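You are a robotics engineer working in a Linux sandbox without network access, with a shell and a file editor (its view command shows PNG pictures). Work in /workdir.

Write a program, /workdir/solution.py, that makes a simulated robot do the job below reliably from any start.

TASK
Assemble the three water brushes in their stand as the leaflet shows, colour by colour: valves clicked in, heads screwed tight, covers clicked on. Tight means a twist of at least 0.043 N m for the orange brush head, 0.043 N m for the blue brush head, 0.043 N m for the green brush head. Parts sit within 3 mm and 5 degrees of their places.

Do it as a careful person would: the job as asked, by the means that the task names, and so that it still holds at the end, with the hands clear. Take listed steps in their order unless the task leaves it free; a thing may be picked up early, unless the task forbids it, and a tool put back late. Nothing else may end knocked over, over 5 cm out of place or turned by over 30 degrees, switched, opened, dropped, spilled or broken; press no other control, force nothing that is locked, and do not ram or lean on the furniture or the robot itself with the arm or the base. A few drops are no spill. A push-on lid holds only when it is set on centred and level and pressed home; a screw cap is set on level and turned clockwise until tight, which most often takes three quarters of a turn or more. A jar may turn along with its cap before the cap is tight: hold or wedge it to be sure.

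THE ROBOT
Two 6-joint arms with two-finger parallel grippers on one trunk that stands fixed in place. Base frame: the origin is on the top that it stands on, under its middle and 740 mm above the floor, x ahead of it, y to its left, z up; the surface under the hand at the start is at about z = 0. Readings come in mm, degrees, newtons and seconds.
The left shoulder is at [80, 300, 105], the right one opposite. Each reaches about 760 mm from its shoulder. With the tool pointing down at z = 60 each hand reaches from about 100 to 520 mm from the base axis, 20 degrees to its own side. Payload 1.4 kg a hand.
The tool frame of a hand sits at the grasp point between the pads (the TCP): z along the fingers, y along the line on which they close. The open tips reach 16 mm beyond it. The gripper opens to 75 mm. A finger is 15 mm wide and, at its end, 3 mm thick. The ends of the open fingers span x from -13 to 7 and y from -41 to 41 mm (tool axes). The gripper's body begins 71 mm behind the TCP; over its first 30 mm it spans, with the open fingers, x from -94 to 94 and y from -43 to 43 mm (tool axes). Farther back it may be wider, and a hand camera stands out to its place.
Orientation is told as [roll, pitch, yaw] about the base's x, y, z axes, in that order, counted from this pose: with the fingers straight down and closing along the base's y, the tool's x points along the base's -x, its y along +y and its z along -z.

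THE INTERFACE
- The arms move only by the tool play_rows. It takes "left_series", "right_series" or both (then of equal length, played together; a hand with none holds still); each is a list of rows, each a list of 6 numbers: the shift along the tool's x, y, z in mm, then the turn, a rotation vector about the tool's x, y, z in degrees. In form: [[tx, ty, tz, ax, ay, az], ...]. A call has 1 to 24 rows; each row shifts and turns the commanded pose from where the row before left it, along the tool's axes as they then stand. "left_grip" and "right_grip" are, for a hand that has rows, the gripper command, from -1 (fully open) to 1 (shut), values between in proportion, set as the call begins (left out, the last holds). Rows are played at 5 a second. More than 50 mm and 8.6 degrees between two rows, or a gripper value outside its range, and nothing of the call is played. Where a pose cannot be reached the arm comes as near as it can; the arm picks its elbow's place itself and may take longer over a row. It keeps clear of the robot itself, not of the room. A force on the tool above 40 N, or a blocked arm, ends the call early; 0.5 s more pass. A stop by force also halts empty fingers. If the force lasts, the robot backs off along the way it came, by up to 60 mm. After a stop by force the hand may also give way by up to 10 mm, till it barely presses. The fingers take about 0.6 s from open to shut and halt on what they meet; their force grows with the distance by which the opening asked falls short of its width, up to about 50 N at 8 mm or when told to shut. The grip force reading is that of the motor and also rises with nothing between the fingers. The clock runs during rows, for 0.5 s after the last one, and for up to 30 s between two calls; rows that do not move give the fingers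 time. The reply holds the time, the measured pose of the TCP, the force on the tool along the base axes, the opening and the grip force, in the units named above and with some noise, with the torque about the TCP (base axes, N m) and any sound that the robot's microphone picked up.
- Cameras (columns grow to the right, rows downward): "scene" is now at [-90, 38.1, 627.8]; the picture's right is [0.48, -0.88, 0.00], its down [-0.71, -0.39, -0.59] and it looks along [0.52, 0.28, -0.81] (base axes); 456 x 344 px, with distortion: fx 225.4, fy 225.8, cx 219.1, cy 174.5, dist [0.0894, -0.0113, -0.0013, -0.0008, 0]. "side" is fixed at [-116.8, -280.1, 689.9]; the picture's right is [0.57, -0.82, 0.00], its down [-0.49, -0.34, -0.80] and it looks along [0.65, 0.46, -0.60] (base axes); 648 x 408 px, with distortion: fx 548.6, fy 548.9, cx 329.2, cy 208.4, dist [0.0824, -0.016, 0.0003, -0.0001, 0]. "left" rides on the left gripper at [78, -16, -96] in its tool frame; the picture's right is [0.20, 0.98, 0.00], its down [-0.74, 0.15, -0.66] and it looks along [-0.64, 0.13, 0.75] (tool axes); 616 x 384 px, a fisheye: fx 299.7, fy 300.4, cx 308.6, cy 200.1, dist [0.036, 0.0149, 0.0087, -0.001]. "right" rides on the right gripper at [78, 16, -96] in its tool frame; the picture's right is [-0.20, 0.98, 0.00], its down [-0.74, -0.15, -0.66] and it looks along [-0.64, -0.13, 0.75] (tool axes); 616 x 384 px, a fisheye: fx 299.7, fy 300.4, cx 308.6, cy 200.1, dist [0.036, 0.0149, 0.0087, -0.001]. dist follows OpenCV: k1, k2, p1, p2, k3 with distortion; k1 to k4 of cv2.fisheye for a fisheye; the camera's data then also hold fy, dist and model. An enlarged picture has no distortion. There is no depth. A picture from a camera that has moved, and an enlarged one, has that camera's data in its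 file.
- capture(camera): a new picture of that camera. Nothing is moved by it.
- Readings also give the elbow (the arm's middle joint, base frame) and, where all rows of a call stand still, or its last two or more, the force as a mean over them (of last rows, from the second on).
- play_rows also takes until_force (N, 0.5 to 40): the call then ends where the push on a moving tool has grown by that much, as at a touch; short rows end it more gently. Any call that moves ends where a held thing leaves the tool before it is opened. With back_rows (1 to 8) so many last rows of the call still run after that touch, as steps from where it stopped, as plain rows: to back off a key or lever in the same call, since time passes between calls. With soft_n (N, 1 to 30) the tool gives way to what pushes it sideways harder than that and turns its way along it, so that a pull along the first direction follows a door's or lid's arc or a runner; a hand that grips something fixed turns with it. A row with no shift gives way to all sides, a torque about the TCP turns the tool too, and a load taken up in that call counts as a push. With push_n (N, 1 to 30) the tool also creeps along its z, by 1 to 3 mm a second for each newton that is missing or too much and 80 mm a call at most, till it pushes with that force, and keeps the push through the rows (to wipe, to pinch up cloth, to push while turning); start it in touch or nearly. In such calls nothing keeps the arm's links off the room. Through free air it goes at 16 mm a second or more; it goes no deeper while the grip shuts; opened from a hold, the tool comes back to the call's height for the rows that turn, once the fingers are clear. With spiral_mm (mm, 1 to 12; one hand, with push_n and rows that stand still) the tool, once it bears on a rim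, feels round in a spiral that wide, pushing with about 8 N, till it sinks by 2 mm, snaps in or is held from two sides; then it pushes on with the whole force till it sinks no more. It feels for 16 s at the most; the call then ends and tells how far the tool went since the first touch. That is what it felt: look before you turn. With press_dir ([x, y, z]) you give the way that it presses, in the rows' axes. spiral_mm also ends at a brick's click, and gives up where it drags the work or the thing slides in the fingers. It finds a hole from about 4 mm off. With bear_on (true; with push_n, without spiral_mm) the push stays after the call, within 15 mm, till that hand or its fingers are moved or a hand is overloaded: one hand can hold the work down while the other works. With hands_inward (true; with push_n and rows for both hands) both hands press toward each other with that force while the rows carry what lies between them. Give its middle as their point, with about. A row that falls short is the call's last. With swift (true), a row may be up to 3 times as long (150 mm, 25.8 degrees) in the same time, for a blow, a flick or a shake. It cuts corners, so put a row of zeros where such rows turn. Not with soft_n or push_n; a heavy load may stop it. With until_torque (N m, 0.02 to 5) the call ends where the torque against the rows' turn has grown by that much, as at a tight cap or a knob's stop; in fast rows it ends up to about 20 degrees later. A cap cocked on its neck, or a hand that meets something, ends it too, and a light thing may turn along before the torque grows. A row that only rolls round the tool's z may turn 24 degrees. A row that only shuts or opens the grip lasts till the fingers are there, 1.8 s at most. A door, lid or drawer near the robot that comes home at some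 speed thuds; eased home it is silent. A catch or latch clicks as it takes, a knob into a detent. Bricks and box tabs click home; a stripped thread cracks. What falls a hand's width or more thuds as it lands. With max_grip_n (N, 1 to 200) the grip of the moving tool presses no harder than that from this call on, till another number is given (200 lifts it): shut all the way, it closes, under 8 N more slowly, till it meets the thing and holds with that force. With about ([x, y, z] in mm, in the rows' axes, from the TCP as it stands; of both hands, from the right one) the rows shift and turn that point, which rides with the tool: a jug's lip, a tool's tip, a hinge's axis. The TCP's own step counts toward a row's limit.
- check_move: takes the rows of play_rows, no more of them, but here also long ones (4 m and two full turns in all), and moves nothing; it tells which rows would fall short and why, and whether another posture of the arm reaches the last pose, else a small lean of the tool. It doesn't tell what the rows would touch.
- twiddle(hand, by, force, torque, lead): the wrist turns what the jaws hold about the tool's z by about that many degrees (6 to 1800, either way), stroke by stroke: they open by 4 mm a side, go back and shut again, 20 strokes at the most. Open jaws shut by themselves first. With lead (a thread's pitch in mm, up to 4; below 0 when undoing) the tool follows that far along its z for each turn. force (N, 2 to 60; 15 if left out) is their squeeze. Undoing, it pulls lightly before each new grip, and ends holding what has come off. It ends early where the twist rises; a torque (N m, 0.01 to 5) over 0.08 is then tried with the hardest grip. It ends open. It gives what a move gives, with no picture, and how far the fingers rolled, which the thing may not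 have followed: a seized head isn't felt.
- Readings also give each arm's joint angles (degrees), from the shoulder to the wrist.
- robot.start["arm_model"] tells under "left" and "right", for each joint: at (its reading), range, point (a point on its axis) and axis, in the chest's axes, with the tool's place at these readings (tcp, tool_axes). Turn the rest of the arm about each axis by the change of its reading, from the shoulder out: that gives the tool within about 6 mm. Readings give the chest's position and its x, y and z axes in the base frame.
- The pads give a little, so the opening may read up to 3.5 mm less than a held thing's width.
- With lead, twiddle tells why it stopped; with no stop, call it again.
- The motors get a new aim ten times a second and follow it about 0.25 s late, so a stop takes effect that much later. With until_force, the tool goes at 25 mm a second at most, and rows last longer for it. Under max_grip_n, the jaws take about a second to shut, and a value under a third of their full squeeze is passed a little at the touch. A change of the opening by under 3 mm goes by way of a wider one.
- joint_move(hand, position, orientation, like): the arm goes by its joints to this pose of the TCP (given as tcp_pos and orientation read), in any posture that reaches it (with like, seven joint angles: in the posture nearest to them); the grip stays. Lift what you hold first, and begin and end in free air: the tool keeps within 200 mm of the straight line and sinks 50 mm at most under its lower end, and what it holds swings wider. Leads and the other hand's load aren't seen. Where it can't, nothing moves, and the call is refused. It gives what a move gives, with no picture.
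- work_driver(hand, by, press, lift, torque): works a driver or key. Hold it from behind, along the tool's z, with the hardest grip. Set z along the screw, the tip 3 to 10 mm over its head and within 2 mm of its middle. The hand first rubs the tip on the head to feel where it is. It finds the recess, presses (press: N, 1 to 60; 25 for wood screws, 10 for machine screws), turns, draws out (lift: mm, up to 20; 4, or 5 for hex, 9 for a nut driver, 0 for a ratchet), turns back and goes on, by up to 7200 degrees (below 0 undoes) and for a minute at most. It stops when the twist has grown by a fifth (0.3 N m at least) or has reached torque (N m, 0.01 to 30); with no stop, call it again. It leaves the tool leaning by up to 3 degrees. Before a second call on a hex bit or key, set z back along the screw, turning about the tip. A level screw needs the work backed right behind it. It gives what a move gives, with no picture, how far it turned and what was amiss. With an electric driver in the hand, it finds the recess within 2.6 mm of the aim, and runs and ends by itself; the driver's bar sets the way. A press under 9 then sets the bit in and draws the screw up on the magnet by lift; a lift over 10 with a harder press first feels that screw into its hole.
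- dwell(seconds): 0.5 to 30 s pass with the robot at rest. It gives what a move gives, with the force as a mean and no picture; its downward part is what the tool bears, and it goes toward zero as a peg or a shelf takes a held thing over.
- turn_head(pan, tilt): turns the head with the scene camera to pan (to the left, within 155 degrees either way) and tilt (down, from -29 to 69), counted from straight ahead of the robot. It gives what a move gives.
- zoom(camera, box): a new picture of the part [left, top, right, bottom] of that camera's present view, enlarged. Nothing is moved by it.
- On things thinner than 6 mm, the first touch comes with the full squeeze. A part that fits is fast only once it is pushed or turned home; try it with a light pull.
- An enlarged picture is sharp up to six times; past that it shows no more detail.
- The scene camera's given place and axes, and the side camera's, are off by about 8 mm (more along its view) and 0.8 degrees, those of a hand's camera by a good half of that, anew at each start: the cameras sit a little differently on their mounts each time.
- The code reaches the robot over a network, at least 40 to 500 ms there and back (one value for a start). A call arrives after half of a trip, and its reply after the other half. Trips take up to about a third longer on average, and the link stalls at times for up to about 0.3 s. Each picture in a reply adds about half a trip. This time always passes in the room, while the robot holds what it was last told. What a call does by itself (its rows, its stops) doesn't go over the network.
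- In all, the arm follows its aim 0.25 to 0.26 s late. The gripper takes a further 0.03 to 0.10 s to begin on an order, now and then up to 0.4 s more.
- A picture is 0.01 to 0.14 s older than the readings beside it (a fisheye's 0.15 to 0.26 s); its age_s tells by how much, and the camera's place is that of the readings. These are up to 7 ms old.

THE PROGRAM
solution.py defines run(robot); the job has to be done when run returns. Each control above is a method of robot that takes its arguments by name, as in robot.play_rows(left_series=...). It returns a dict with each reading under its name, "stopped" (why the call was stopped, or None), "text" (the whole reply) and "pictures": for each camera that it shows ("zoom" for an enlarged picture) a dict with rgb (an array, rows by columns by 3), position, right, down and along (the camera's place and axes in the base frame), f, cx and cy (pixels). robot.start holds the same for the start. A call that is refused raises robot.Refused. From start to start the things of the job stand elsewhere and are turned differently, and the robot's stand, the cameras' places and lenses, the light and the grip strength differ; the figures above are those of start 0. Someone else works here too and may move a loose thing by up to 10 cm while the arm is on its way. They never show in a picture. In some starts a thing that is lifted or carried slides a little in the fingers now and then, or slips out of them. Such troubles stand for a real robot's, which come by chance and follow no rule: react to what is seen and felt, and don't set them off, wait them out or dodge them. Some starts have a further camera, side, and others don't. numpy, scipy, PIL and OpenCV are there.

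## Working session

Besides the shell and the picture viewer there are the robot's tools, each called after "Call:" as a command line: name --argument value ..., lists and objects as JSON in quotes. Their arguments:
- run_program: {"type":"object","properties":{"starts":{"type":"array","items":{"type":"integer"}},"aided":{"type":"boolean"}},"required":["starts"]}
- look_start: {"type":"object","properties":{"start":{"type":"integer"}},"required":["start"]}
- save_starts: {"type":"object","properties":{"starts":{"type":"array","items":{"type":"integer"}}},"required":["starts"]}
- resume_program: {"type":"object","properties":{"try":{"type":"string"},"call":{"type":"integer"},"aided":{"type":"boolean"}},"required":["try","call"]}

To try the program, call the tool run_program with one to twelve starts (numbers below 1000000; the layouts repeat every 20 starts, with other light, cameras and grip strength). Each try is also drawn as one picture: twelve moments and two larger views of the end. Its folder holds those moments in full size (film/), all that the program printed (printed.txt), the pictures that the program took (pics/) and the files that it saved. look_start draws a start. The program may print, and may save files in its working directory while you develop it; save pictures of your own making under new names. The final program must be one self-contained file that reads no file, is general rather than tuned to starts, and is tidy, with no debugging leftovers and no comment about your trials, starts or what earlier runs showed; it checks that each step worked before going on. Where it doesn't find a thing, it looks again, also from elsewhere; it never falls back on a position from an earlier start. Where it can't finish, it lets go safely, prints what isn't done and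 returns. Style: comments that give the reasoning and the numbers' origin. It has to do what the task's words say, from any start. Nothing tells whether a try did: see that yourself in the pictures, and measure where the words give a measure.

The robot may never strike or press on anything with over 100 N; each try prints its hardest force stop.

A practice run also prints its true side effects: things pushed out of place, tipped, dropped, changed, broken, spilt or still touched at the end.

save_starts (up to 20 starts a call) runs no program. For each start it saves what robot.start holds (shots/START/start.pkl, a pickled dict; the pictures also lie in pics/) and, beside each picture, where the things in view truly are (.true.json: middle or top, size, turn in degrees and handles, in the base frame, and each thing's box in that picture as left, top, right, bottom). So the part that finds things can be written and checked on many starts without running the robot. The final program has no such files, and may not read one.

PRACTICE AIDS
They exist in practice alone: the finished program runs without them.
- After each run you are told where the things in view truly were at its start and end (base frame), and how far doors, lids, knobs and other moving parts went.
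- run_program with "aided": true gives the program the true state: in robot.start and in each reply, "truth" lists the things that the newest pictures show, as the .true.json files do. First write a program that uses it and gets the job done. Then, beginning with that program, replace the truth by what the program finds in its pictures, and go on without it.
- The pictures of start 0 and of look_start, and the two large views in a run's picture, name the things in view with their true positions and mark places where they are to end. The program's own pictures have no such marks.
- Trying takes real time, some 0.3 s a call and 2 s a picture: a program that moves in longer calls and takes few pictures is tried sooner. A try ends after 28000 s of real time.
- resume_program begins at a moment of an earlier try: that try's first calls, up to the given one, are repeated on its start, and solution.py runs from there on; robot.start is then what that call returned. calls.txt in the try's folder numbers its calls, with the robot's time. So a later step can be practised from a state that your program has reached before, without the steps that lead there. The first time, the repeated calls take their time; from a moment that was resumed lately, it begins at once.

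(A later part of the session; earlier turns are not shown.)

```bash
cd /workdir && cat src/c_view.py src/d_shapes.py src/e_calib.py
```

```text
# ---------------------------------------------------------------- pictures and edges

BLURS = 0.62 / 0.7 ** np.arange(11)  # in pixels: the steps in which a search narrows in


def finger_corners(opening, side):
    """One finger in the tool frame: a plate that widens and thickens towards its root."""
    return np.array([[x, side * (opening / 2 + y), z] for x, y, z in (
        (7, 0, 16), (7, 3, 16), (-4.3, 0, 16), (-4.3, 3, 16), (7, 7.8, -11.3), (-52, 0, -38),
        (7, 0, -60), (7, 23, -45), (7, 26, -60), (-94, 0, -55), (-94, 26, -55))], float)


class View:
    """A picture and where its camera truly stood; for the hand's camera also where the hand was."""

    def __init__(self, picture, pose, tool=np.eye(4), opening=None):
        self.rgb, self.pose, self.tool = picture["rgb"], pose, tool
        self.size = np.array(self.rgb.shape[1::-1])
        self.focal = np.array([picture["f"], picture.get("fy", picture["f"])])
        self.centre = np.array([picture["cx"], picture["cy"]])
        self.fisheye = picture["dist"] if picture.get("model") == "fisheye" else None
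        self.pixels = cv2.GaussianBlur(self.rgb.astype(np.float32), (0, 0), 0.7)
        self.fields, self.hand = {}, []
        if opening is not None:
            palm = [[x, y, z] for x in (7, -94) for y in (-65, 65) for z in (-60, -90)]
            fingers = [finger_corners(opening, side) for side in (-1, 1)]
            solids = [palm] + [f[:7] for f in fingers] + [f[4:] for f in fingers]
            self.hand = [ConvexHull(corners).equations for corners in solids]

    @property
    def eye(self):
        return self.pose[:3, 3]

    def project(self, points):
        p = (np.asarray(points, float) - self.eye) @ self.pose[:3, :3]
        if self.fisheye is None:
            return p[..., :2] / np.maximum(p[..., 2:], 1.0) * self.focal + self.centre
        radius = np.hypot(p[..., :1], p[..., 1:2]) + 1e-9
        return p[..., :2] / radius * self.warp(np.arctan2(radius, p[..., 2:])) * self.focal + self.centre

    def warp(self, theta):
        return theta * np.polyval(np.r_[self.fisheye[::-1], 1.0], theta * theta)

    def ray(self, pixels):
        p = (np.asarray(pixels, float) - self.centre) / self.focal
        if self.fisheye is not None:
            thetas, radius = np.linspace(0, 1.45, 300), np.linalg.norm(p, axis=-1, keepdims=True) + 1e-9
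            p = p / radius * np.tan(np.interp(radius, self.warp(thetas), thetas))
        return unit(np.concatenate([p, np.ones_like(p[..., :1])], -1)) @ self.pose[:3, :3].T

    def on_level(self, pixels, height):
        ray = self.ray(pixels)
        return self.eye + ray * (height - self.eye[2]) / np.minimum(ray[..., 2:], -1e-3)

    def box(self, points, margin):
        """The square to enlarge for these points and margin mm round them, by six times at most."""
        uv = self.project(points)
        spare = margin * self.focal[0] / np.linalg.norm(points - self.eye, axis=1).min()
        half = np.clip(np.ptp(uv, axis=0).max() / 2 + spare, self.size[0] / 12, self.size[1] / 2 - 2)
        middle = np.clip((uv.min(0) + uv.max(0)) / 2, half, self.size - half)
        return [int(x) for x in np.r_[middle - half, middle + half]]

    def shows(self, points):
        """Which points lie in the picture and are not behind the hand, or within 0.7 mm of that."""
        uv = self.project(points)
        shown = ((uv > 3) & (uv < self.size - 4)).all(-1)
        points, eye = place(inverse(self.tool), points), place(inverse(self.tool), self.eye)
        for faces in self.hand:
            # The sight line, from 0 at the point to 1 at the eye, is cut down to what is inside all faces.
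            out, rate = points @ faces[:, :3].T + faces[:, 3] - 0.7, (eye - points) @ faces[:, :3].T
            cut = -out / (rate + 1e-9)
            shown &= np.where(rate < 0, cut, 0).max(1).clip(0) > np.where(rate >= 0, cut, 1).min(1).clip(max=1)
        return shown

    def match(self, uv, normals, blur):
        """How well edges of the picture run through these pixels across these normals, from 0 to 1."""
        if not self.fields:
            tones = shade_blind(cv2.GaussianBlur(self.pixels, (0, 0), 0.8))
            gx, gy = cv2.Sobel(tones, -1, 1, 0), cv2.Sobel(tones, -1, 0, 1)
            # Edge directions as doubled angles, so that dark-to-light and light-to-dark agree.
            field = np.dstack([(gx * gx - gy * gy).sum(2), 2 * (gx * gy).sum(2)])
            strength = np.linalg.norm(field, axis=2)
            # Measured against the strongest edge near by, a faint edge counts nearly as a bold one.
            self.fields[0] = field / (cv2.dilate(strength, np.ones((5, 5))) + 0.02)[..., None]
        if blur not in self.fields:
            self.fields[blur] = cv2.GaussianBlur(self.fields[0], (0, 0), blur)
        found = cv2.remap(self.fields[blur], uv.astype(np.float32), None, cv2.INTER_LINEAR)
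        found *= np.c_[normals[:, 0] ** 2 - normals[:, 1] ** 2, 2 * normals.prod(1)].astype(np.float32)
        return np.sqrt(np.maximum(found[..., 0] + found[..., 1], 0))

    def edges(self, uv, normals, reach):
        """For each point the distance along its normal to an edge, and whether that is a clear one."""
        steps = np.arange(-reach - 1, reach + 1.01, 0.5)
        profile = 0
        for aside in (-2, -1, 0, 1, 2):  # five lines side by side average the grain out
            at = (uv + aside * normals[:, ::-1] * [1, -1])[:, None] + steps[:, None] * normals[:, None]
            profile = profile + cv2.remap(self.pixels, at.astype(np.float32), None, cv2.INTER_CUBIC,
                                          borderMode=cv2.BORDER_REPLICATE) / 5
        tones, steps = shade_blind(profile), steps[2:-2]
        contrast = np.linalg.norm(tones[:, 3:-1] - tones[:, 1:-3], axis=2)
        # The edge is chosen by contrast but placed by plain slope, which favours neither side.
        slope = np.linalg.norm(profile[:, 2:] - profile[:, :-2], axis=2)
        peak = (slope[:, 1:-1] >= slope[:, :-2]) & (slope[:, 1:-1] >= slope[:, 2:])
        best = np.argmax(peak * np.sqrt(contrast) * np.exp(-(steps / reach) ** 2), axis=1)
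        row = np.arange(len(uv))
        before, top, after = (slope[row, best + k] for k in range(3))
        distance = steps[best] + 0.25 * (before - after) / np.minimum(before - 2 * top + after, -1e-6)
        return distance, peak[row, best] & (contrast[row, best] > 0.02)


def shade_blind(pixels):
    """Log colours with brightness halved: shadows and highlights then count for less than hue."""
    tones = np.log(np.maximum(pixels, 0) + 20)
    return tones - 0.5 * tones.mean(-1, keepdims=True)


class Fit:
    """A shape's pose, found by pulling its outline on to the edges in a view.

    spread is the covariance of the guess (a step as in nudged). Results: pose, its covariance
    spread, and support, the share of the outline in view that lies on an edge.
    """

    def __init__(self, view, shape, guess, spread, hidden=None):
        self.view, self.shape, self.hidden, self.guess = view, shape, hidden, guess
        self.root = np.linalg.cholesky(spread + 1e-9 * np.eye(6))
        self.pose, self.spread, self.support = guess, spread, 0.0
        state = self.search()
        for window in (4, 3, 2, 2):
            uv, normals, motion, weight = self.trace(state)
            if weight.sum() < 8:
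                self.support = 0.0
                return
            slope = np.einsum("nk,nks->ns", normals, motion)
            miss, clear = view.edges(uv, normals, window)
            step = np.zeros(6)
            for _ in range(5):
                # Neighbouring points err alike, so each counts as good to a pixel only.
                trust = weight * clear / (1 + ((miss - slope @ step) * 4 / window) ** 2)
                normal = slope.T @ (trust[:, None] * slope) + np.eye(6)
                step = np.linalg.solve(normal, slope.T @ (trust * miss) - state)
            state = state + step
            self.support = np.average(clear & (abs(miss - slope @ step) < 1.2), weights=weight)
        self.pose, self.spread = nudged(guess, self.root @ state), self.root @ inverse(normal) @ self.root.T

    def trace(self, state):
        """The visible outline's pixels and normals, how they move with the state, and their weights."""
        pose, view = nudged(self.guess, self.root @ state), self.view
        points, tangents, visible = self.shape.outline(pose, view.eye)
        visible = visible & view.shows(points)
        if self.hidden is not None:
            visible &= ~self.hidden(points, view.eye)
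        points, arms = points[visible], points[visible] - pose[:3, 3]
        uv = view.project(points)
        way = (view.project(points + 0.1 * tangents[visible]) - uv) * 10
        moves = [0.1 * axis for axis in np.eye(3)] + [np.radians(0.1) * np.cross(axis, arms) for axis in np.eye(3)]
        motion = np.stack([view.project(points + move) - uv for move in moves], 2) * 10 @ self.root
        # Points that crowd closer than four pixels share one vote.
        return uv, unit(way)[:, ::-1] * [-1, 1], motion, np.minimum(np.linalg.norm(way, axis=1) / 4, 1)

    def search(self):
        """Tries poses all over the spread on blurred edges, then narrows in round the best ones."""
        random = np.random.default_rng(0)
        states, origin, level = random.normal(size=(3000, 6)) * np.linspace(0, 1.6, 3000)[:, None], np.zeros(6), None
        while True:
            uv, normals, motion, weight = self.trace(origin)
            if weight.sum() < 8:
                return np.zeros(6)
            few = np.searchsorted(np.cumsum(weight), (np.arange(160) + 0.5) / 160 * weight.sum())
            uv, normals, motion = uv[few], normals[few], motion[few]
            slope = np.einsum("nk,nks->ns", normals, motion)
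            swing = slope.T @ slope / len(few)  # how far, in pixels squared, a change of state moves the outline
            level = np.abs(BLURS - max(np.sqrt(np.trace(swing)) / 5, 2.5)).argmin() if level is None else level - 1
            moved = uv + ((states - origin) @ motion.reshape(-1, 6).T).reshape(len(states), -1, 2)
            score = self.view.match(moved, normals, BLURS[level]).mean(1) - 0.003 * (states ** 2).sum(1)
            states, best = states[np.argsort(-score)[:600]], []
            if level == 0:
                return states[0]
            while len(states) and len(best) < 12:  # the twelve best that differ by more than the blur
                best.append(states[0])
                states = states[((states - best[-1]) @ swing * (states - best[-1])).sum(1) > BLURS[level] ** 2]
            scatter = np.linalg.cholesky(inverse(3 * swing / BLURS[level] ** 2 + 4 * np.eye(6)))
            states = np.vstack([best, np.tile(best, (120, 1)) + random.normal(size=(120 * len(best), 6)) @ scatter.T])
            if BLURS[level] < 2.2:
                origin = best[0]


def spread_of(mm, degrees, axes=np.eye(3), lever=np.zeros(3)):
    """Covariance of a pose that may shift along axes and turn about a point lever from its origin."""
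    effect = np.kron(np.eye(2), axes)
    effect[:3, 3:] = np.radians(np.cross(lever, axes.T).T)
    return effect @ np.diag(np.r_[np.ones(3) * mm, np.ones(3) * degrees] ** 2) @ effect.T


# ---------------------------------------------------------------- the kit's shapes
# All sizes are in mm and were measured in enlarged pictures of the kit.

COLOURS = ("orange", "blue", "green")


class Stand:
    """A wooden block on a black plate. Its frame: middle of the top, y towards the labels."""

    LENGTH, WIDTH, BLOCK, HEIGHT, PITCH, HOLE, LABEL = 184.0, 44.0, 31.3, 40.0, 65.0, 7.6, 15.5
    PLATE = (200.0, 70.0)
    HOLES = np.array([[-PITCH, 0, 0], [0, 0, 0], [PITCH, 0, 0]])

    def __init__(self):
        edges = [self.rectangle([0, 0, 0], self.LENGTH, self.WIDTH, 3, False),
                 self.rectangle([0, 0, -self.BLOCK], self.LENGTH, self.WIDTH, 4, True)]
        around = np.linspace(0, 2 * np.pi, 24, endpoint=False)
        radial = np.c_[np.cos(around), np.sin(around), 0 * around]
        for hole in self.HOLES:
            edges.append(np.c_[hole + self.HOLE * radial, 2 * np.cross(UP, radial), 0 * radial + UP])
            edges.append(self.rectangle(hole + [0, self.LABEL, 0.3], 28, 8, 2.5, False))
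        self.points, self.tangents, self.faces = np.split(np.vstack(edges), 3, axis=1)

    @staticmethod
    def rectangle(middle, length, width, spacing, on_walls):
        rows = []
        for way, out, size, depth in (([1, 0, 0], [0, 1, 0], length, width), ([0, 1, 0], [1, 0, 0], width, length)):
            for side in (np.array(out), -np.array(out)):
                for s in np.linspace(-1, 1, int(size / spacing)) * (size / 2 - 1.5):
                    rows.append(np.r_[middle + side * depth / 2 + s * np.array(way), spacing * np.array(way),
                                      side if on_walls else UP])
        return np.array(rows)

    def outline(self, pose, eye):
        points, axes = place(pose, self.points), pose[:3, :3]
        return points, self.tangents @ axes.T, (unit(eye - points) * (self.faces @ axes.T)).sum(1) > 0.12

    def blocks(self, points, eye):
        """Whether the block stands between points and eye, all in the stand's own frame."""
        corners = np.array([[-self.LENGTH / 2, -self.WIDTH / 2, -self.HEIGHT], [self.LENGTH / 2, self.WIDTH / 2, 0.5]])
        cuts = np.sort((corners[:, None] - points) / (eye - points + 1e-9), axis=0)
        return cuts[0].max(1).clip(0) < cuts[1].min(1).clip(max=1)


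class Round:
    """A turned part. Its frame: middle of the end that goes down, z up along its axis.

    sides are (from, to, radius, radius) pieces of its wall. rings are (height, radius) edges
    round it; the ones in mouths are openings in its top.
    """

    def __init__(self, sides, rings, mouths=()):
        self.sides = np.array(sides, float)
        self.length, self.radius = self.sides[:, 1].max(), self.sides[:, 2:].max()
        self.flanks = np.array([[a + s * (b - a), ra + s * (rb - ra), (rb - ra) / (b - a), side]
                                for a, b, ra, rb in sides for side in (-1, 1) if b - a > 1.5
                                for s in (np.arange(int((b - a) / 0.8)) + 1) / (int((b - a) / 0.8) + 1)])
        self.rings = np.array([[h, r, t, (h, r) in mouths] for h, r in list(rings) + list(mouths)
                               for t in np.linspace(0, 2 * np.pi, int(8 * r), endpoint=False)])

    def outline(self, pose, eye):
        eye = place(inverse(pose), eye)
        bearing, off_axis = np.arctan2(eye[1], eye[0]), np.hypot(eye[0], eye[1]) + 1e-6
        h, r, taper, side = self.flanks.T
        grazing = (r + taper * (eye[2] - h)) / off_axis
        t = bearing + side * np.arccos(np.clip(grazing, -1, 1))
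        flank = np.c_[r * np.cos(t), r * np.sin(t), h], 0.8 * np.c_[taper * np.cos(t), taper * np.sin(t), 1 + 0 * t]
        h, r, t, mouth = self.rings.T
        ring = np.c_[r * np.cos(t), r * np.sin(t), h], 0.8 * np.c_[-np.sin(t), np.cos(t), 0 * t]
        points, tangents = np.vstack([flank[0], ring[0]]), np.vstack([flank[1], ring[1]])
        visible = ~self.blocks(points, eye, -0.08)
        visible[:len(grazing)] &= abs(grazing) < 0.9
        visible[len(grazing):] = np.where(mouth, eye[2] > h + 0.2 * off_axis, visible[len(grazing):])
        return place(pose, points), tangents @ pose[:3, :3].T, visible

    def blocks(self, points, eye, margin):
        """Whether the part stands between points and eye, all in the part's own frame."""
        way = eye - points
        way[:, 2] += 1e-6
        nearest = -(points[:, :2] * way[:, :2]).sum(1) / ((way[:, :2] ** 2).sum(1) + 1e-9)
        blocked = np.zeros(len(points), bool)
        for a, b, ra, rb in self.sides:
            ends = np.sort([(h - points[:, 2]) / way[:, 2] for h in (a - margin, b + margin)], axis=0)
            ends = np.clip(ends, 0, 1)
            at = points + np.clip(nearest, *ends)[:, None] * way
            inside = np.hypot(at[:, 0], at[:, 1]) < np.interp(at[:, 2], [a, b], [ra, rb]) + margin
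            blocked |= inside & (ends[1] > ends[0])
        return blocked


class Fingers:
    """The outline of the wide open fingertips, in the tool frame."""

    def __init__(self, opening):
        outer = [(7, 3.35, 14), (7, 7.75, -11.3), (7, 14.7, -28)]
        inner = [(6.5, 0.1, 16), (-4.25, 0.1, 16), (-27.2, 0.1, -10)]
        rows = []
        for side, line in itertools.product((-1, 1), (outer, inner)):
            line = (np.array(line) + [0, opening / 2, 0]) * [1, side, 1]
            for a, b in zip(line, line[1:]):
                rows += [np.r_[a + s * (b - a), (b - a) / 20] for s in np.linspace(0.12, 0.88, 16)]
        self.points, self.tangents = np.split(np.array(rows), 2, axis=1)

    def outline(self, pose, eye):
        return place(pose, self.points), self.tangents @ pose[:3, :3].T, np.ones(len(self.points), bool)


def head_shape(knee, nozzle, root, belly, length):
    """A collar, a dark ferrule that narrows from knee to nozzle, and a tuft of bristles."""
    tuft = 48.1 + np.array([0, 0.26, 0.66, 1]) * (length - 48.1)
    return Round([(0, 23, 8.2, 8.2), (23, 23.7, 8.2, 7.5), (23.7, knee, 6, 6), (knee, 48.1, 6, nozzle),
                  (*tuft[:2], root, belly), (*tuft[1:3], belly, 0.57 * belly), (*tuft[2:], 0.57 * belly, 0.2)],
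                 [(0, 8.2), (20.6, 8.2), (23.7, 6), (48.1, root)])


HEADS = {"orange": head_shape(34.7, 2.3, 1.7, 1.77, 60.4), "blue": head_shape(33.9, 2.75, 2.3, 2.47, 63.4),
         "green": head_shape(33.2, 3.2, 3.1, 3.37, 66.5)}
STAND = Stand()


@dataclass(eq=False)
class Kind:
    """What is alike in the three colours. Places along a part count from its foot, the end that goes down."""

    name: str
    shape: Round
    paint: tuple     # its coloured stretch: from, to, radius
    width: float     # the opening that the gripper reads on it
    standing: tuple  # gripped standing: the lower fingertip corner's place, and how far short of the axis
    lying: float     # gripped lying: the place of the fingertip corner nearest to the foot
    rest: float      # the foot's height above the stand's top when it is merely set on
    home: float      # and when it is fast
    fit: float       # how far off centre it still goes on
    push: float      # N: the push to plan for in putting it on


# A lying barrel is gripped between its neck and the posts of its cradle, which end at 85 mm. A
# valve is gripped above its flange, and a head or cover low down, where it is steadiest.
BARREL = Kind("barrel", Round([(0, 84, 7.57, 7.57), (84, 95.6, 7.5, 7.5), (95.6, 96, 7.5, 7.1),
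                               (96, 103.5, 5.6, 5.6), (103.5, 104, 5.6, 5.1)],
                              [(0.6, 7.57), (45.4, 7.57), (79.7, 7.57), (84, 7.57), (95.6, 7.5), (96, 5.6), (103.5, 5.6)],
                              [(103.5, 3.72)]),
              paint=(45.4, 96, 7.5), width=13.7, standing=(75, 5), lying=90.5, rest=-32, home=-32, fit=1.1, push=6)
VALVE = Kind("valve", Round([(0, 2, 2.43, 3.39), (2, 12.1, 3.39, 3.39), (12.1, 14.3, 5.33, 5.33),
                             (14.3, 23, 4.07, 4.07), (23, 24, 4.07, 3.03)],
                            [(0, 2.43), (12.1, 5.33), (14.3, 5.33), (14.3, 4.07), (23, 4.07), (24, 3.03)]),
             paint=(0, 24, 4.1), width=6.8, standing=(17, 2.5), lying=16, rest=67, home=60, fit=1.0, push=19)
HEAD = Kind("head", None, paint=(0, 23.7, 8.2), width=15.2, standing=(6, 5), lying=7, rest=68.3, home=64, fit=1.5, push=4)
COVER = Kind("cover", Round([(0, 47.3, 8.5, 8.5), (47.3, 48.1, 8.5, 7.6)], [(0.1, 8.5), (43.7, 8.5), (48.1, 7.6)]),
             paint=(0, 48, 8.5), width=15.6, standing=(14, 5), lying=18, rest=89, home=87.7, fit=1.8, push=13)
KINDS = (BARREL, VALVE, HEAD, COVER)  # in the leaflet's order


# ---------------------------------------------------------------- calibration on the stand

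def seat_camera(hand):
    """Finds how the camera sits on the hand, from where it sees the open fingertips."""
    arm, tool = hand.arm, hand.pose
    view = hand.zoom(place(tool, [[7, side * hand.opening / 2, 0] for side in (-1, 1)]), 15)
    view.hand = []
    lever = view.eye - tool[:3, 3]
    fit = Fit(view, Fingers(hand.opening), view.tool, spread_of(4, 0.5, lever=lever))
    if fit.support < 0.6:
        return False
    arm.errors[8:] = arm.expected[8:] = gap(inverse(fit.pose) @ view.pose, arm.mount)
    effect = np.kron(np.eye(2), tool[:3, :3].T)
    effect[:3, 3:] = tool[:3, :3].T @ np.radians(np.cross(np.eye(3), lever).T)
    arm.doubt[8:, 8:] = effect @ (fit.spread + spread_of(0.3, 0.2)) @ effect.T
    return True


def calibrate(arm, sightings, stand):
    """Sets the arm's errors so that all sightings of the stand agree, and gives the stand's pose.

    A sighting is (read joint angles, the camera's pose, a Fit of the stand from there).
    """
    measured = []
    for q, camera, fit in sightings:
        # Play in the joints moves the camera by about 0.5 mm and 0.12 degrees from pose to pose.
        spread = fit.spread + spread_of(0.5, 0.12, lever=camera[:3, 3] - fit.pose[:3, 3])
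        measured.append((q, camera, fit.pose, inverse(np.linalg.cholesky(spread))))

    trust = inverse(np.linalg.cholesky(arm.doubt))

    def misses(x):
        errors, pose = x[:14], nudged(stand, np.r_[x[14:17], 0, 0, x[17]])
        rows = [weight @ gap(camera @ inverse(arm.true_pose(q, errors) @ arm.camera(errors)) @ pose, seen)
                for q, camera, seen, weight in measured]
        return np.concatenate(rows + [trust @ (errors - arm.expected), x[14:] / 30])

    best = least_squares(misses, np.r_[arm.errors, np.zeros(4)], loss="soft_l1", f_scale=2.0, max_nfev=15)
    arm.errors = best.x[:14]
    return nudged(stand, np.r_[best.x[14:17], 0, 0, best.x[17]])
```

```bash
cd /workdir && cat src/f_hand.py src/g_room.py
```

```text
# ---------------------------------------------------------------- moving the hand

def hand_balls(opening, mount):
    """Balls (x, y, z, radius) that cover fingers, palm, wrist and camera, in the tool frame."""
    rows = []
    for side in (-1, 1):
        corners = finger_corners(opening, side)
        for a, b in ((0, 2), (1, 3), (0, 6), (1, 4), (4, 7), (7, 8), (2, 5), (5, 9), (3, 10), (8, 10), (4, 10), (0, 9)):
            steps = 2 + int(np.linalg.norm(corners[a] - corners[b]) / 7)
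            rows += [np.r_[p, 0] for p in np.linspace(corners[a], corners[b], steps)]
    rows += [[x, y, -72, 12] for x in np.linspace(-84, -3, 6) for y in np.linspace(-40, 40, 5)]
    rows += [[-44, 0, z, 48] for z in (-115, -155, -195)]
    # The camera is a 24 mm cube behind its lens, on a stalk.
    rows += [np.r_[place(mount, [x, y, z]), 5] for x in (-9, 9) for y in (-9, 9) for z in (-21, -3)]
    rows += [[x, -12, -108, 9] for x in (10, 25, 40, 55, 70)]
    return np.array(rows, float)


EASE = np.array([11, 7.8, 5.4, 3.6, 2.4, 1.5, 0.9, 0.5, 0.25, 0.1, 0]) / 15  # share of a run-up left after each row


class Hand:
    """The left hand.

    aim is the pose the motors were last told, in their own reckoning, and lead how far it has to lie
    ahead of where they are to end. goal is the true pose last asked for, force the push asked for there.
    """

    def __init__(self, robot):
        # The start's own reading is some tenths of a mm off its picture, so a new pair is taken.
        self.first = dict(robot.dwell(seconds=0.5), pictures=robot.capture(camera="left")["pictures"])
        self.robot, self.arm, self.heard = robot, Arm(robot.start, self.first), ""
        self.note(self.first)
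        self.aim, self.lead = read_pose(self.first), np.zeros(6)
        self.goal, self.force = self.pose, 0.0

    def note(self, reply):
        self.reply, self.opening = reply, reply["left_opening"]
        self.heard += " ".join(line for line in reply["text"].splitlines() if line.startswith("heard"))
        exact = self.arm.solve(read_pose(reply))
        self.q = np.array(reply["left_joint angles"])[JOINTS] if exact is None else exact

    @property
    def pose(self):
        return self.arm.true_pose(self.q)

    def balls(self, opening=None):
        return hand_balls(self.opening if opening is None else opening, self.arm.mount)

    def view(self, picture):
        # The camera's place is told with more digits than the tool's, so the angles come from it.
        exact = self.arm.solve(camera_pose(picture) @ inverse(self.arm.mount))
        self.q = self.q if exact is None else exact
        return View(picture, self.pose @ self.arm.camera(), self.pose, self.opening)

    def look(self):
        return self.view(self.robot.capture(camera="left")["pictures"]["left"])

    def zoom(self, points, margin):
        box = View(self.first["pictures"]["left"], self.pose @ self.arm.camera()).box(points, margin)
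        return self.view(self.robot.zoom(camera="left", box=box)["pictures"]["zoom"])

    def angles(self, pose):
        q = self.arm.reach(pose)
        if q is None:
            raise Trouble("the arm does not reach there")
        return q

    def aim_for(self, q):
        return nudged(self.arm.chain(q)[0], self.lead)

    def spaced(self, aims, pace):
        """Rows of at most pace mm and 8 degrees from the present aim through these."""
        rows = [self.aim]
        for aim in aims:
            start, step = rows[-1], gap(aim, rows[-1])
            count = int(max(np.linalg.norm(step[:3]) / pace, np.linalg.norm(step[3:]) / 8)) + 1
            rows += [nudged(start, step * (k + 1) / count) for k in range(count)]
        return rows[1:]

    def play(self, aims, **options):
        """Takes the aim through these poses, a row each. A stop ends it, and raises Stopped."""
        for first in range(0, len(aims), 24):
            rows = []
            for aim in aims[first:first + 24]:
                step = inverse(self.aim) @ aim
                rows.append(np.r_[step[:3, 3], turn_of(step[:3, :3])].tolist())
                self.aim = aim
            self.note(self.robot.play_rows(left_series=rows, **options))
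            if self.reply["stopped"] or "out of reach" in self.reply["text"]:
                # The robot has now set its aim to where the arm stands.
                self.aim, self.lead, self.goal, self.force = read_pose(self.reply), np.zeros(6), self.pose, 0.0
                raise Stopped(f"the arm stopped ({self.reply['stopped'] or 'out of reach'})")

    def grip(self, opening, force=200):
        self.play([self.aim] * 2, left_grip=float(np.clip(1 - opening / 37.5, -1, 1)), max_grip_n=force)

    def follow(self, path):
        """Goes through these read joint angles."""
        aims = self.spaced([self.aim_for(q) for q in path], 35)
        self.play(aims + aims[-1:])
        self.goal, self.force = self.arm.true_pose(path[-1]), 0.0

    def rise(self, mm):
        self.follow(rising(self.arm, self.q)[1:round(mm / 8) + 1])

    def arrive(self, goal, point, within, tries, aside=0.0):
        """Brings a point of the tool to where goal puts it, within (level, upright) mm.

        Small steps make the joints stick and jump by millimetres, but a run-up from 15 mm above that
        eases out ends alike each time, to about 0.5 mm. So the run-up is repeated with a better aim.
        Starting it some mm aside also takes up the play of the first joint the same way each time.
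        """
        q = self.angles(goal)
        run_up = 15 * UP + aside * turn([0, 0, self.arm.bearing(goal[:3, 3])])[:, 1]
        if self.arm.reach(shifted(goal, run_up), 2) is None:
            run_up = self.arm.true_pose(rising(self.arm, q)[2])[:3, 3] - goal[:3, 3]
        for attempt in range(tries):
            aim = self.aim_for(q)
            rise = self.spaced([shifted(aim, run_up)], 6)
            self.play(rise + rise[-1:] * 2 + [shifted(aim, run_up * left) for left in EASE])
            self.goal, self.force = goal, 0.0
            miss = place(goal, point) - place(self.pose, point)
            if np.hypot(*miss[:2]) < within[0] and abs(miss[2]) < within[1]:
                return
            self.lead += (0.6 if attempt else 0.9) * (gap(aim, read_pose(self.reply)) - self.lead)

    def press(self, point, *stretches, **options):
        """Goes through (goal, force, rows) stretches while a point of the tool pushes straight down.

        The joints are springs, so a force is asked for by aiming as far beyond the goal as they
        give under it. Unlike a plain push downward, that does not skid sideways.
        """
        aims = []
        for goal, force, rows in stretches:
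            start = self.goal @ frame(point)
            step = gap(goal @ frame(point), start)
            for share in np.arange(1, rows + 1) / rows:
                q = self.angles(nudged(start, share * step) @ frame(-point))
                aims.append(self.aim_for(self.arm.pressing(q, point, -(self.force + share * (force - self.force)) * UP)))
            self.goal, self.force = goal, force
        self.play(self.spaced(aims + aims[-1:], 30), **options)


# ---------------------------------------------------------------- what stands where

class Thing:
    """A part of a brush. Its state goes from loose over held and set (on its place) to fast."""

    def __init__(self, colour, kind):
        self.colour, self.kind, self.state, self.pose = colour, kind, "loose", None
        self.shape = HEADS[colour] if kind is HEAD else kind.shape

    def __str__(self):
        return f"{self.colour} {self.kind.name}"


class Room:
    """What is known of the things on the board, and how they stand in the way."""

    def __init__(self):
        self.stand, self.holes = None, {}
        self.things = {(colour, kind): Thing(colour, kind) for kind in KINDS for colour in COLOURS}

    @property
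    def floor(self):
        """The board's height; until the stand is found, that of the table with a 10 mm board on it."""
        return 10.0 if self.stand is None else self.stand[2, 3] - Stand.HEIGHT

    def hole(self, colour):
        return place(self.stand, self.holes[colour])

    def set_stand(self, pose):
        """Notes the stand's pose, which is level, and takes along what is in it."""
        self.stand = frame(pose[:3, 3], turn([0, 0, np.degrees(np.arctan2(pose[1, 0], pose[0, 0]))]))
        for thing in self.things.values():
            if thing.state in ("set", "fast"):
                thing.pose = frame(self.hole(thing.colour) + thing.kind.home * UP)

    def lost(self):
        return [thing for thing in self.things.values() if thing.state == "loose" and thing.pose is None]

    def clearance(self, balls, apart=(), floor=None):
        """How far balls (x, y, z, radius) keep from the floor and from all but the things in apart."""
        at = balls[:, :3]
        # The hand keeps to its own half of the table: in the other half the leaflet leans away.
        distance = np.minimum(at[:, 2] - (self.floor if floor is None else floor), at[:, 1] - 5 + 0.3 * at[:, 2])
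        if self.stand is not None:
            local = place(inverse(self.stand), at)
            for half, top in (((Stand.LENGTH / 2, Stand.WIDTH / 2), 0), (np.divide(Stand.PLATE, 2), -Stand.BLOCK)):
                distance = np.minimum(distance, outside(np.c_[abs(local[:, :2]) - half, local[:, 2] - top]))
        for thing in self.things.values():
            if thing.pose is not None and thing not in apart:
                local, half = place(inverse(thing.pose), at), thing.shape.length / 2
                excess = np.c_[np.hypot(local[:, 0], local[:, 1]) - thing.shape.radius, abs(local[:, 2] - half) - half]
                distance = np.minimum(distance, outside(excess))
        return (distance - balls[:, 3]).min()

    def hiding(self, apart=(), also=()):
        """A test of which points are hidden from an eye, also by further (shape, pose) pairs."""
        blockers = [(t.shape, t.pose) for t in self.things.values() if t.pose is not None and t not in apart]

        def hidden(points, eye):
            blocked = np.zeros(len(points), bool)
            if self.stand is not None and STAND not in apart:
                back = inverse(self.stand)
                blocked = STAND.blocks(place(back, points), place(back, eye))
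            for shape, pose in blockers + list(also):
                back = inverse(pose)
                blocked |= shape.blocks(place(back, points), place(back, eye), 0.8)
            return blocked
        return hidden


def outside(excess):
    """Distance to a box or cylinder, from how far each coordinate lies beyond it; below 0 inside."""
    return np.linalg.norm(np.maximum(excess, 0), axis=1) + np.minimum(excess.max(1), 0)


def carried(pose, balls):
    return np.c_[place(pose, balls[:, :3]), balls[:, 3]]


def rising(arm, q):
    """Joint angles that raise the tool from q in steps of about 8 mm, straight up while that is in reach."""
    path = [q]
    for _ in range(20):
        q = path[-1]
        higher = arm.reach(shifted(arm.true_pose(q), 8 * UP), min(4, arm.slack(q)))
        path.append(np.r_[q[0], q[1] - 0.6, max(q[2] - 0.5, min(q[2], 30)), q[3:]] if higher is None else higher)
    return path


def route(arm, room, start, goal, balls, floor=None, margin=18.0):
    """Joint angles from start up, across and down to goal, no higher than keeps margin mm clear, or None."""
    def clear(path, floor=None):
        placed = [carried(arm.true_pose(q), balls) for q in path]
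        return min(min(room.clearance(at, floor=floor), arm.clearance(q, at)) for q, at in zip(path, placed))

    up, down = rising(arm, start), rising(arm, goal)
    least = min(margin, clear([start]) - 1), min(margin, clear([goal]) - 1)
    for a, b in sorted(itertools.product((0, 2, 5, 9, 14, 20), repeat=2), key=sum):
        widest = abs(down[b] - up[a]).max()
        across = list(np.linspace(up[a], down[b], int(widest / 3) + 2)[1:])
        # A short step may stay as near to things as its ends are.
        if (clear(across, floor) >= min(margin, min(least) + widest / 2)
                and clear(up[:a + 1]) >= least[0] - 2 and clear(down[:b + 1]) >= least[1] - 2):
            return up[3:a:3] + up[a:a + 1] + across + down[:b][::3][::-1]
    return None
```

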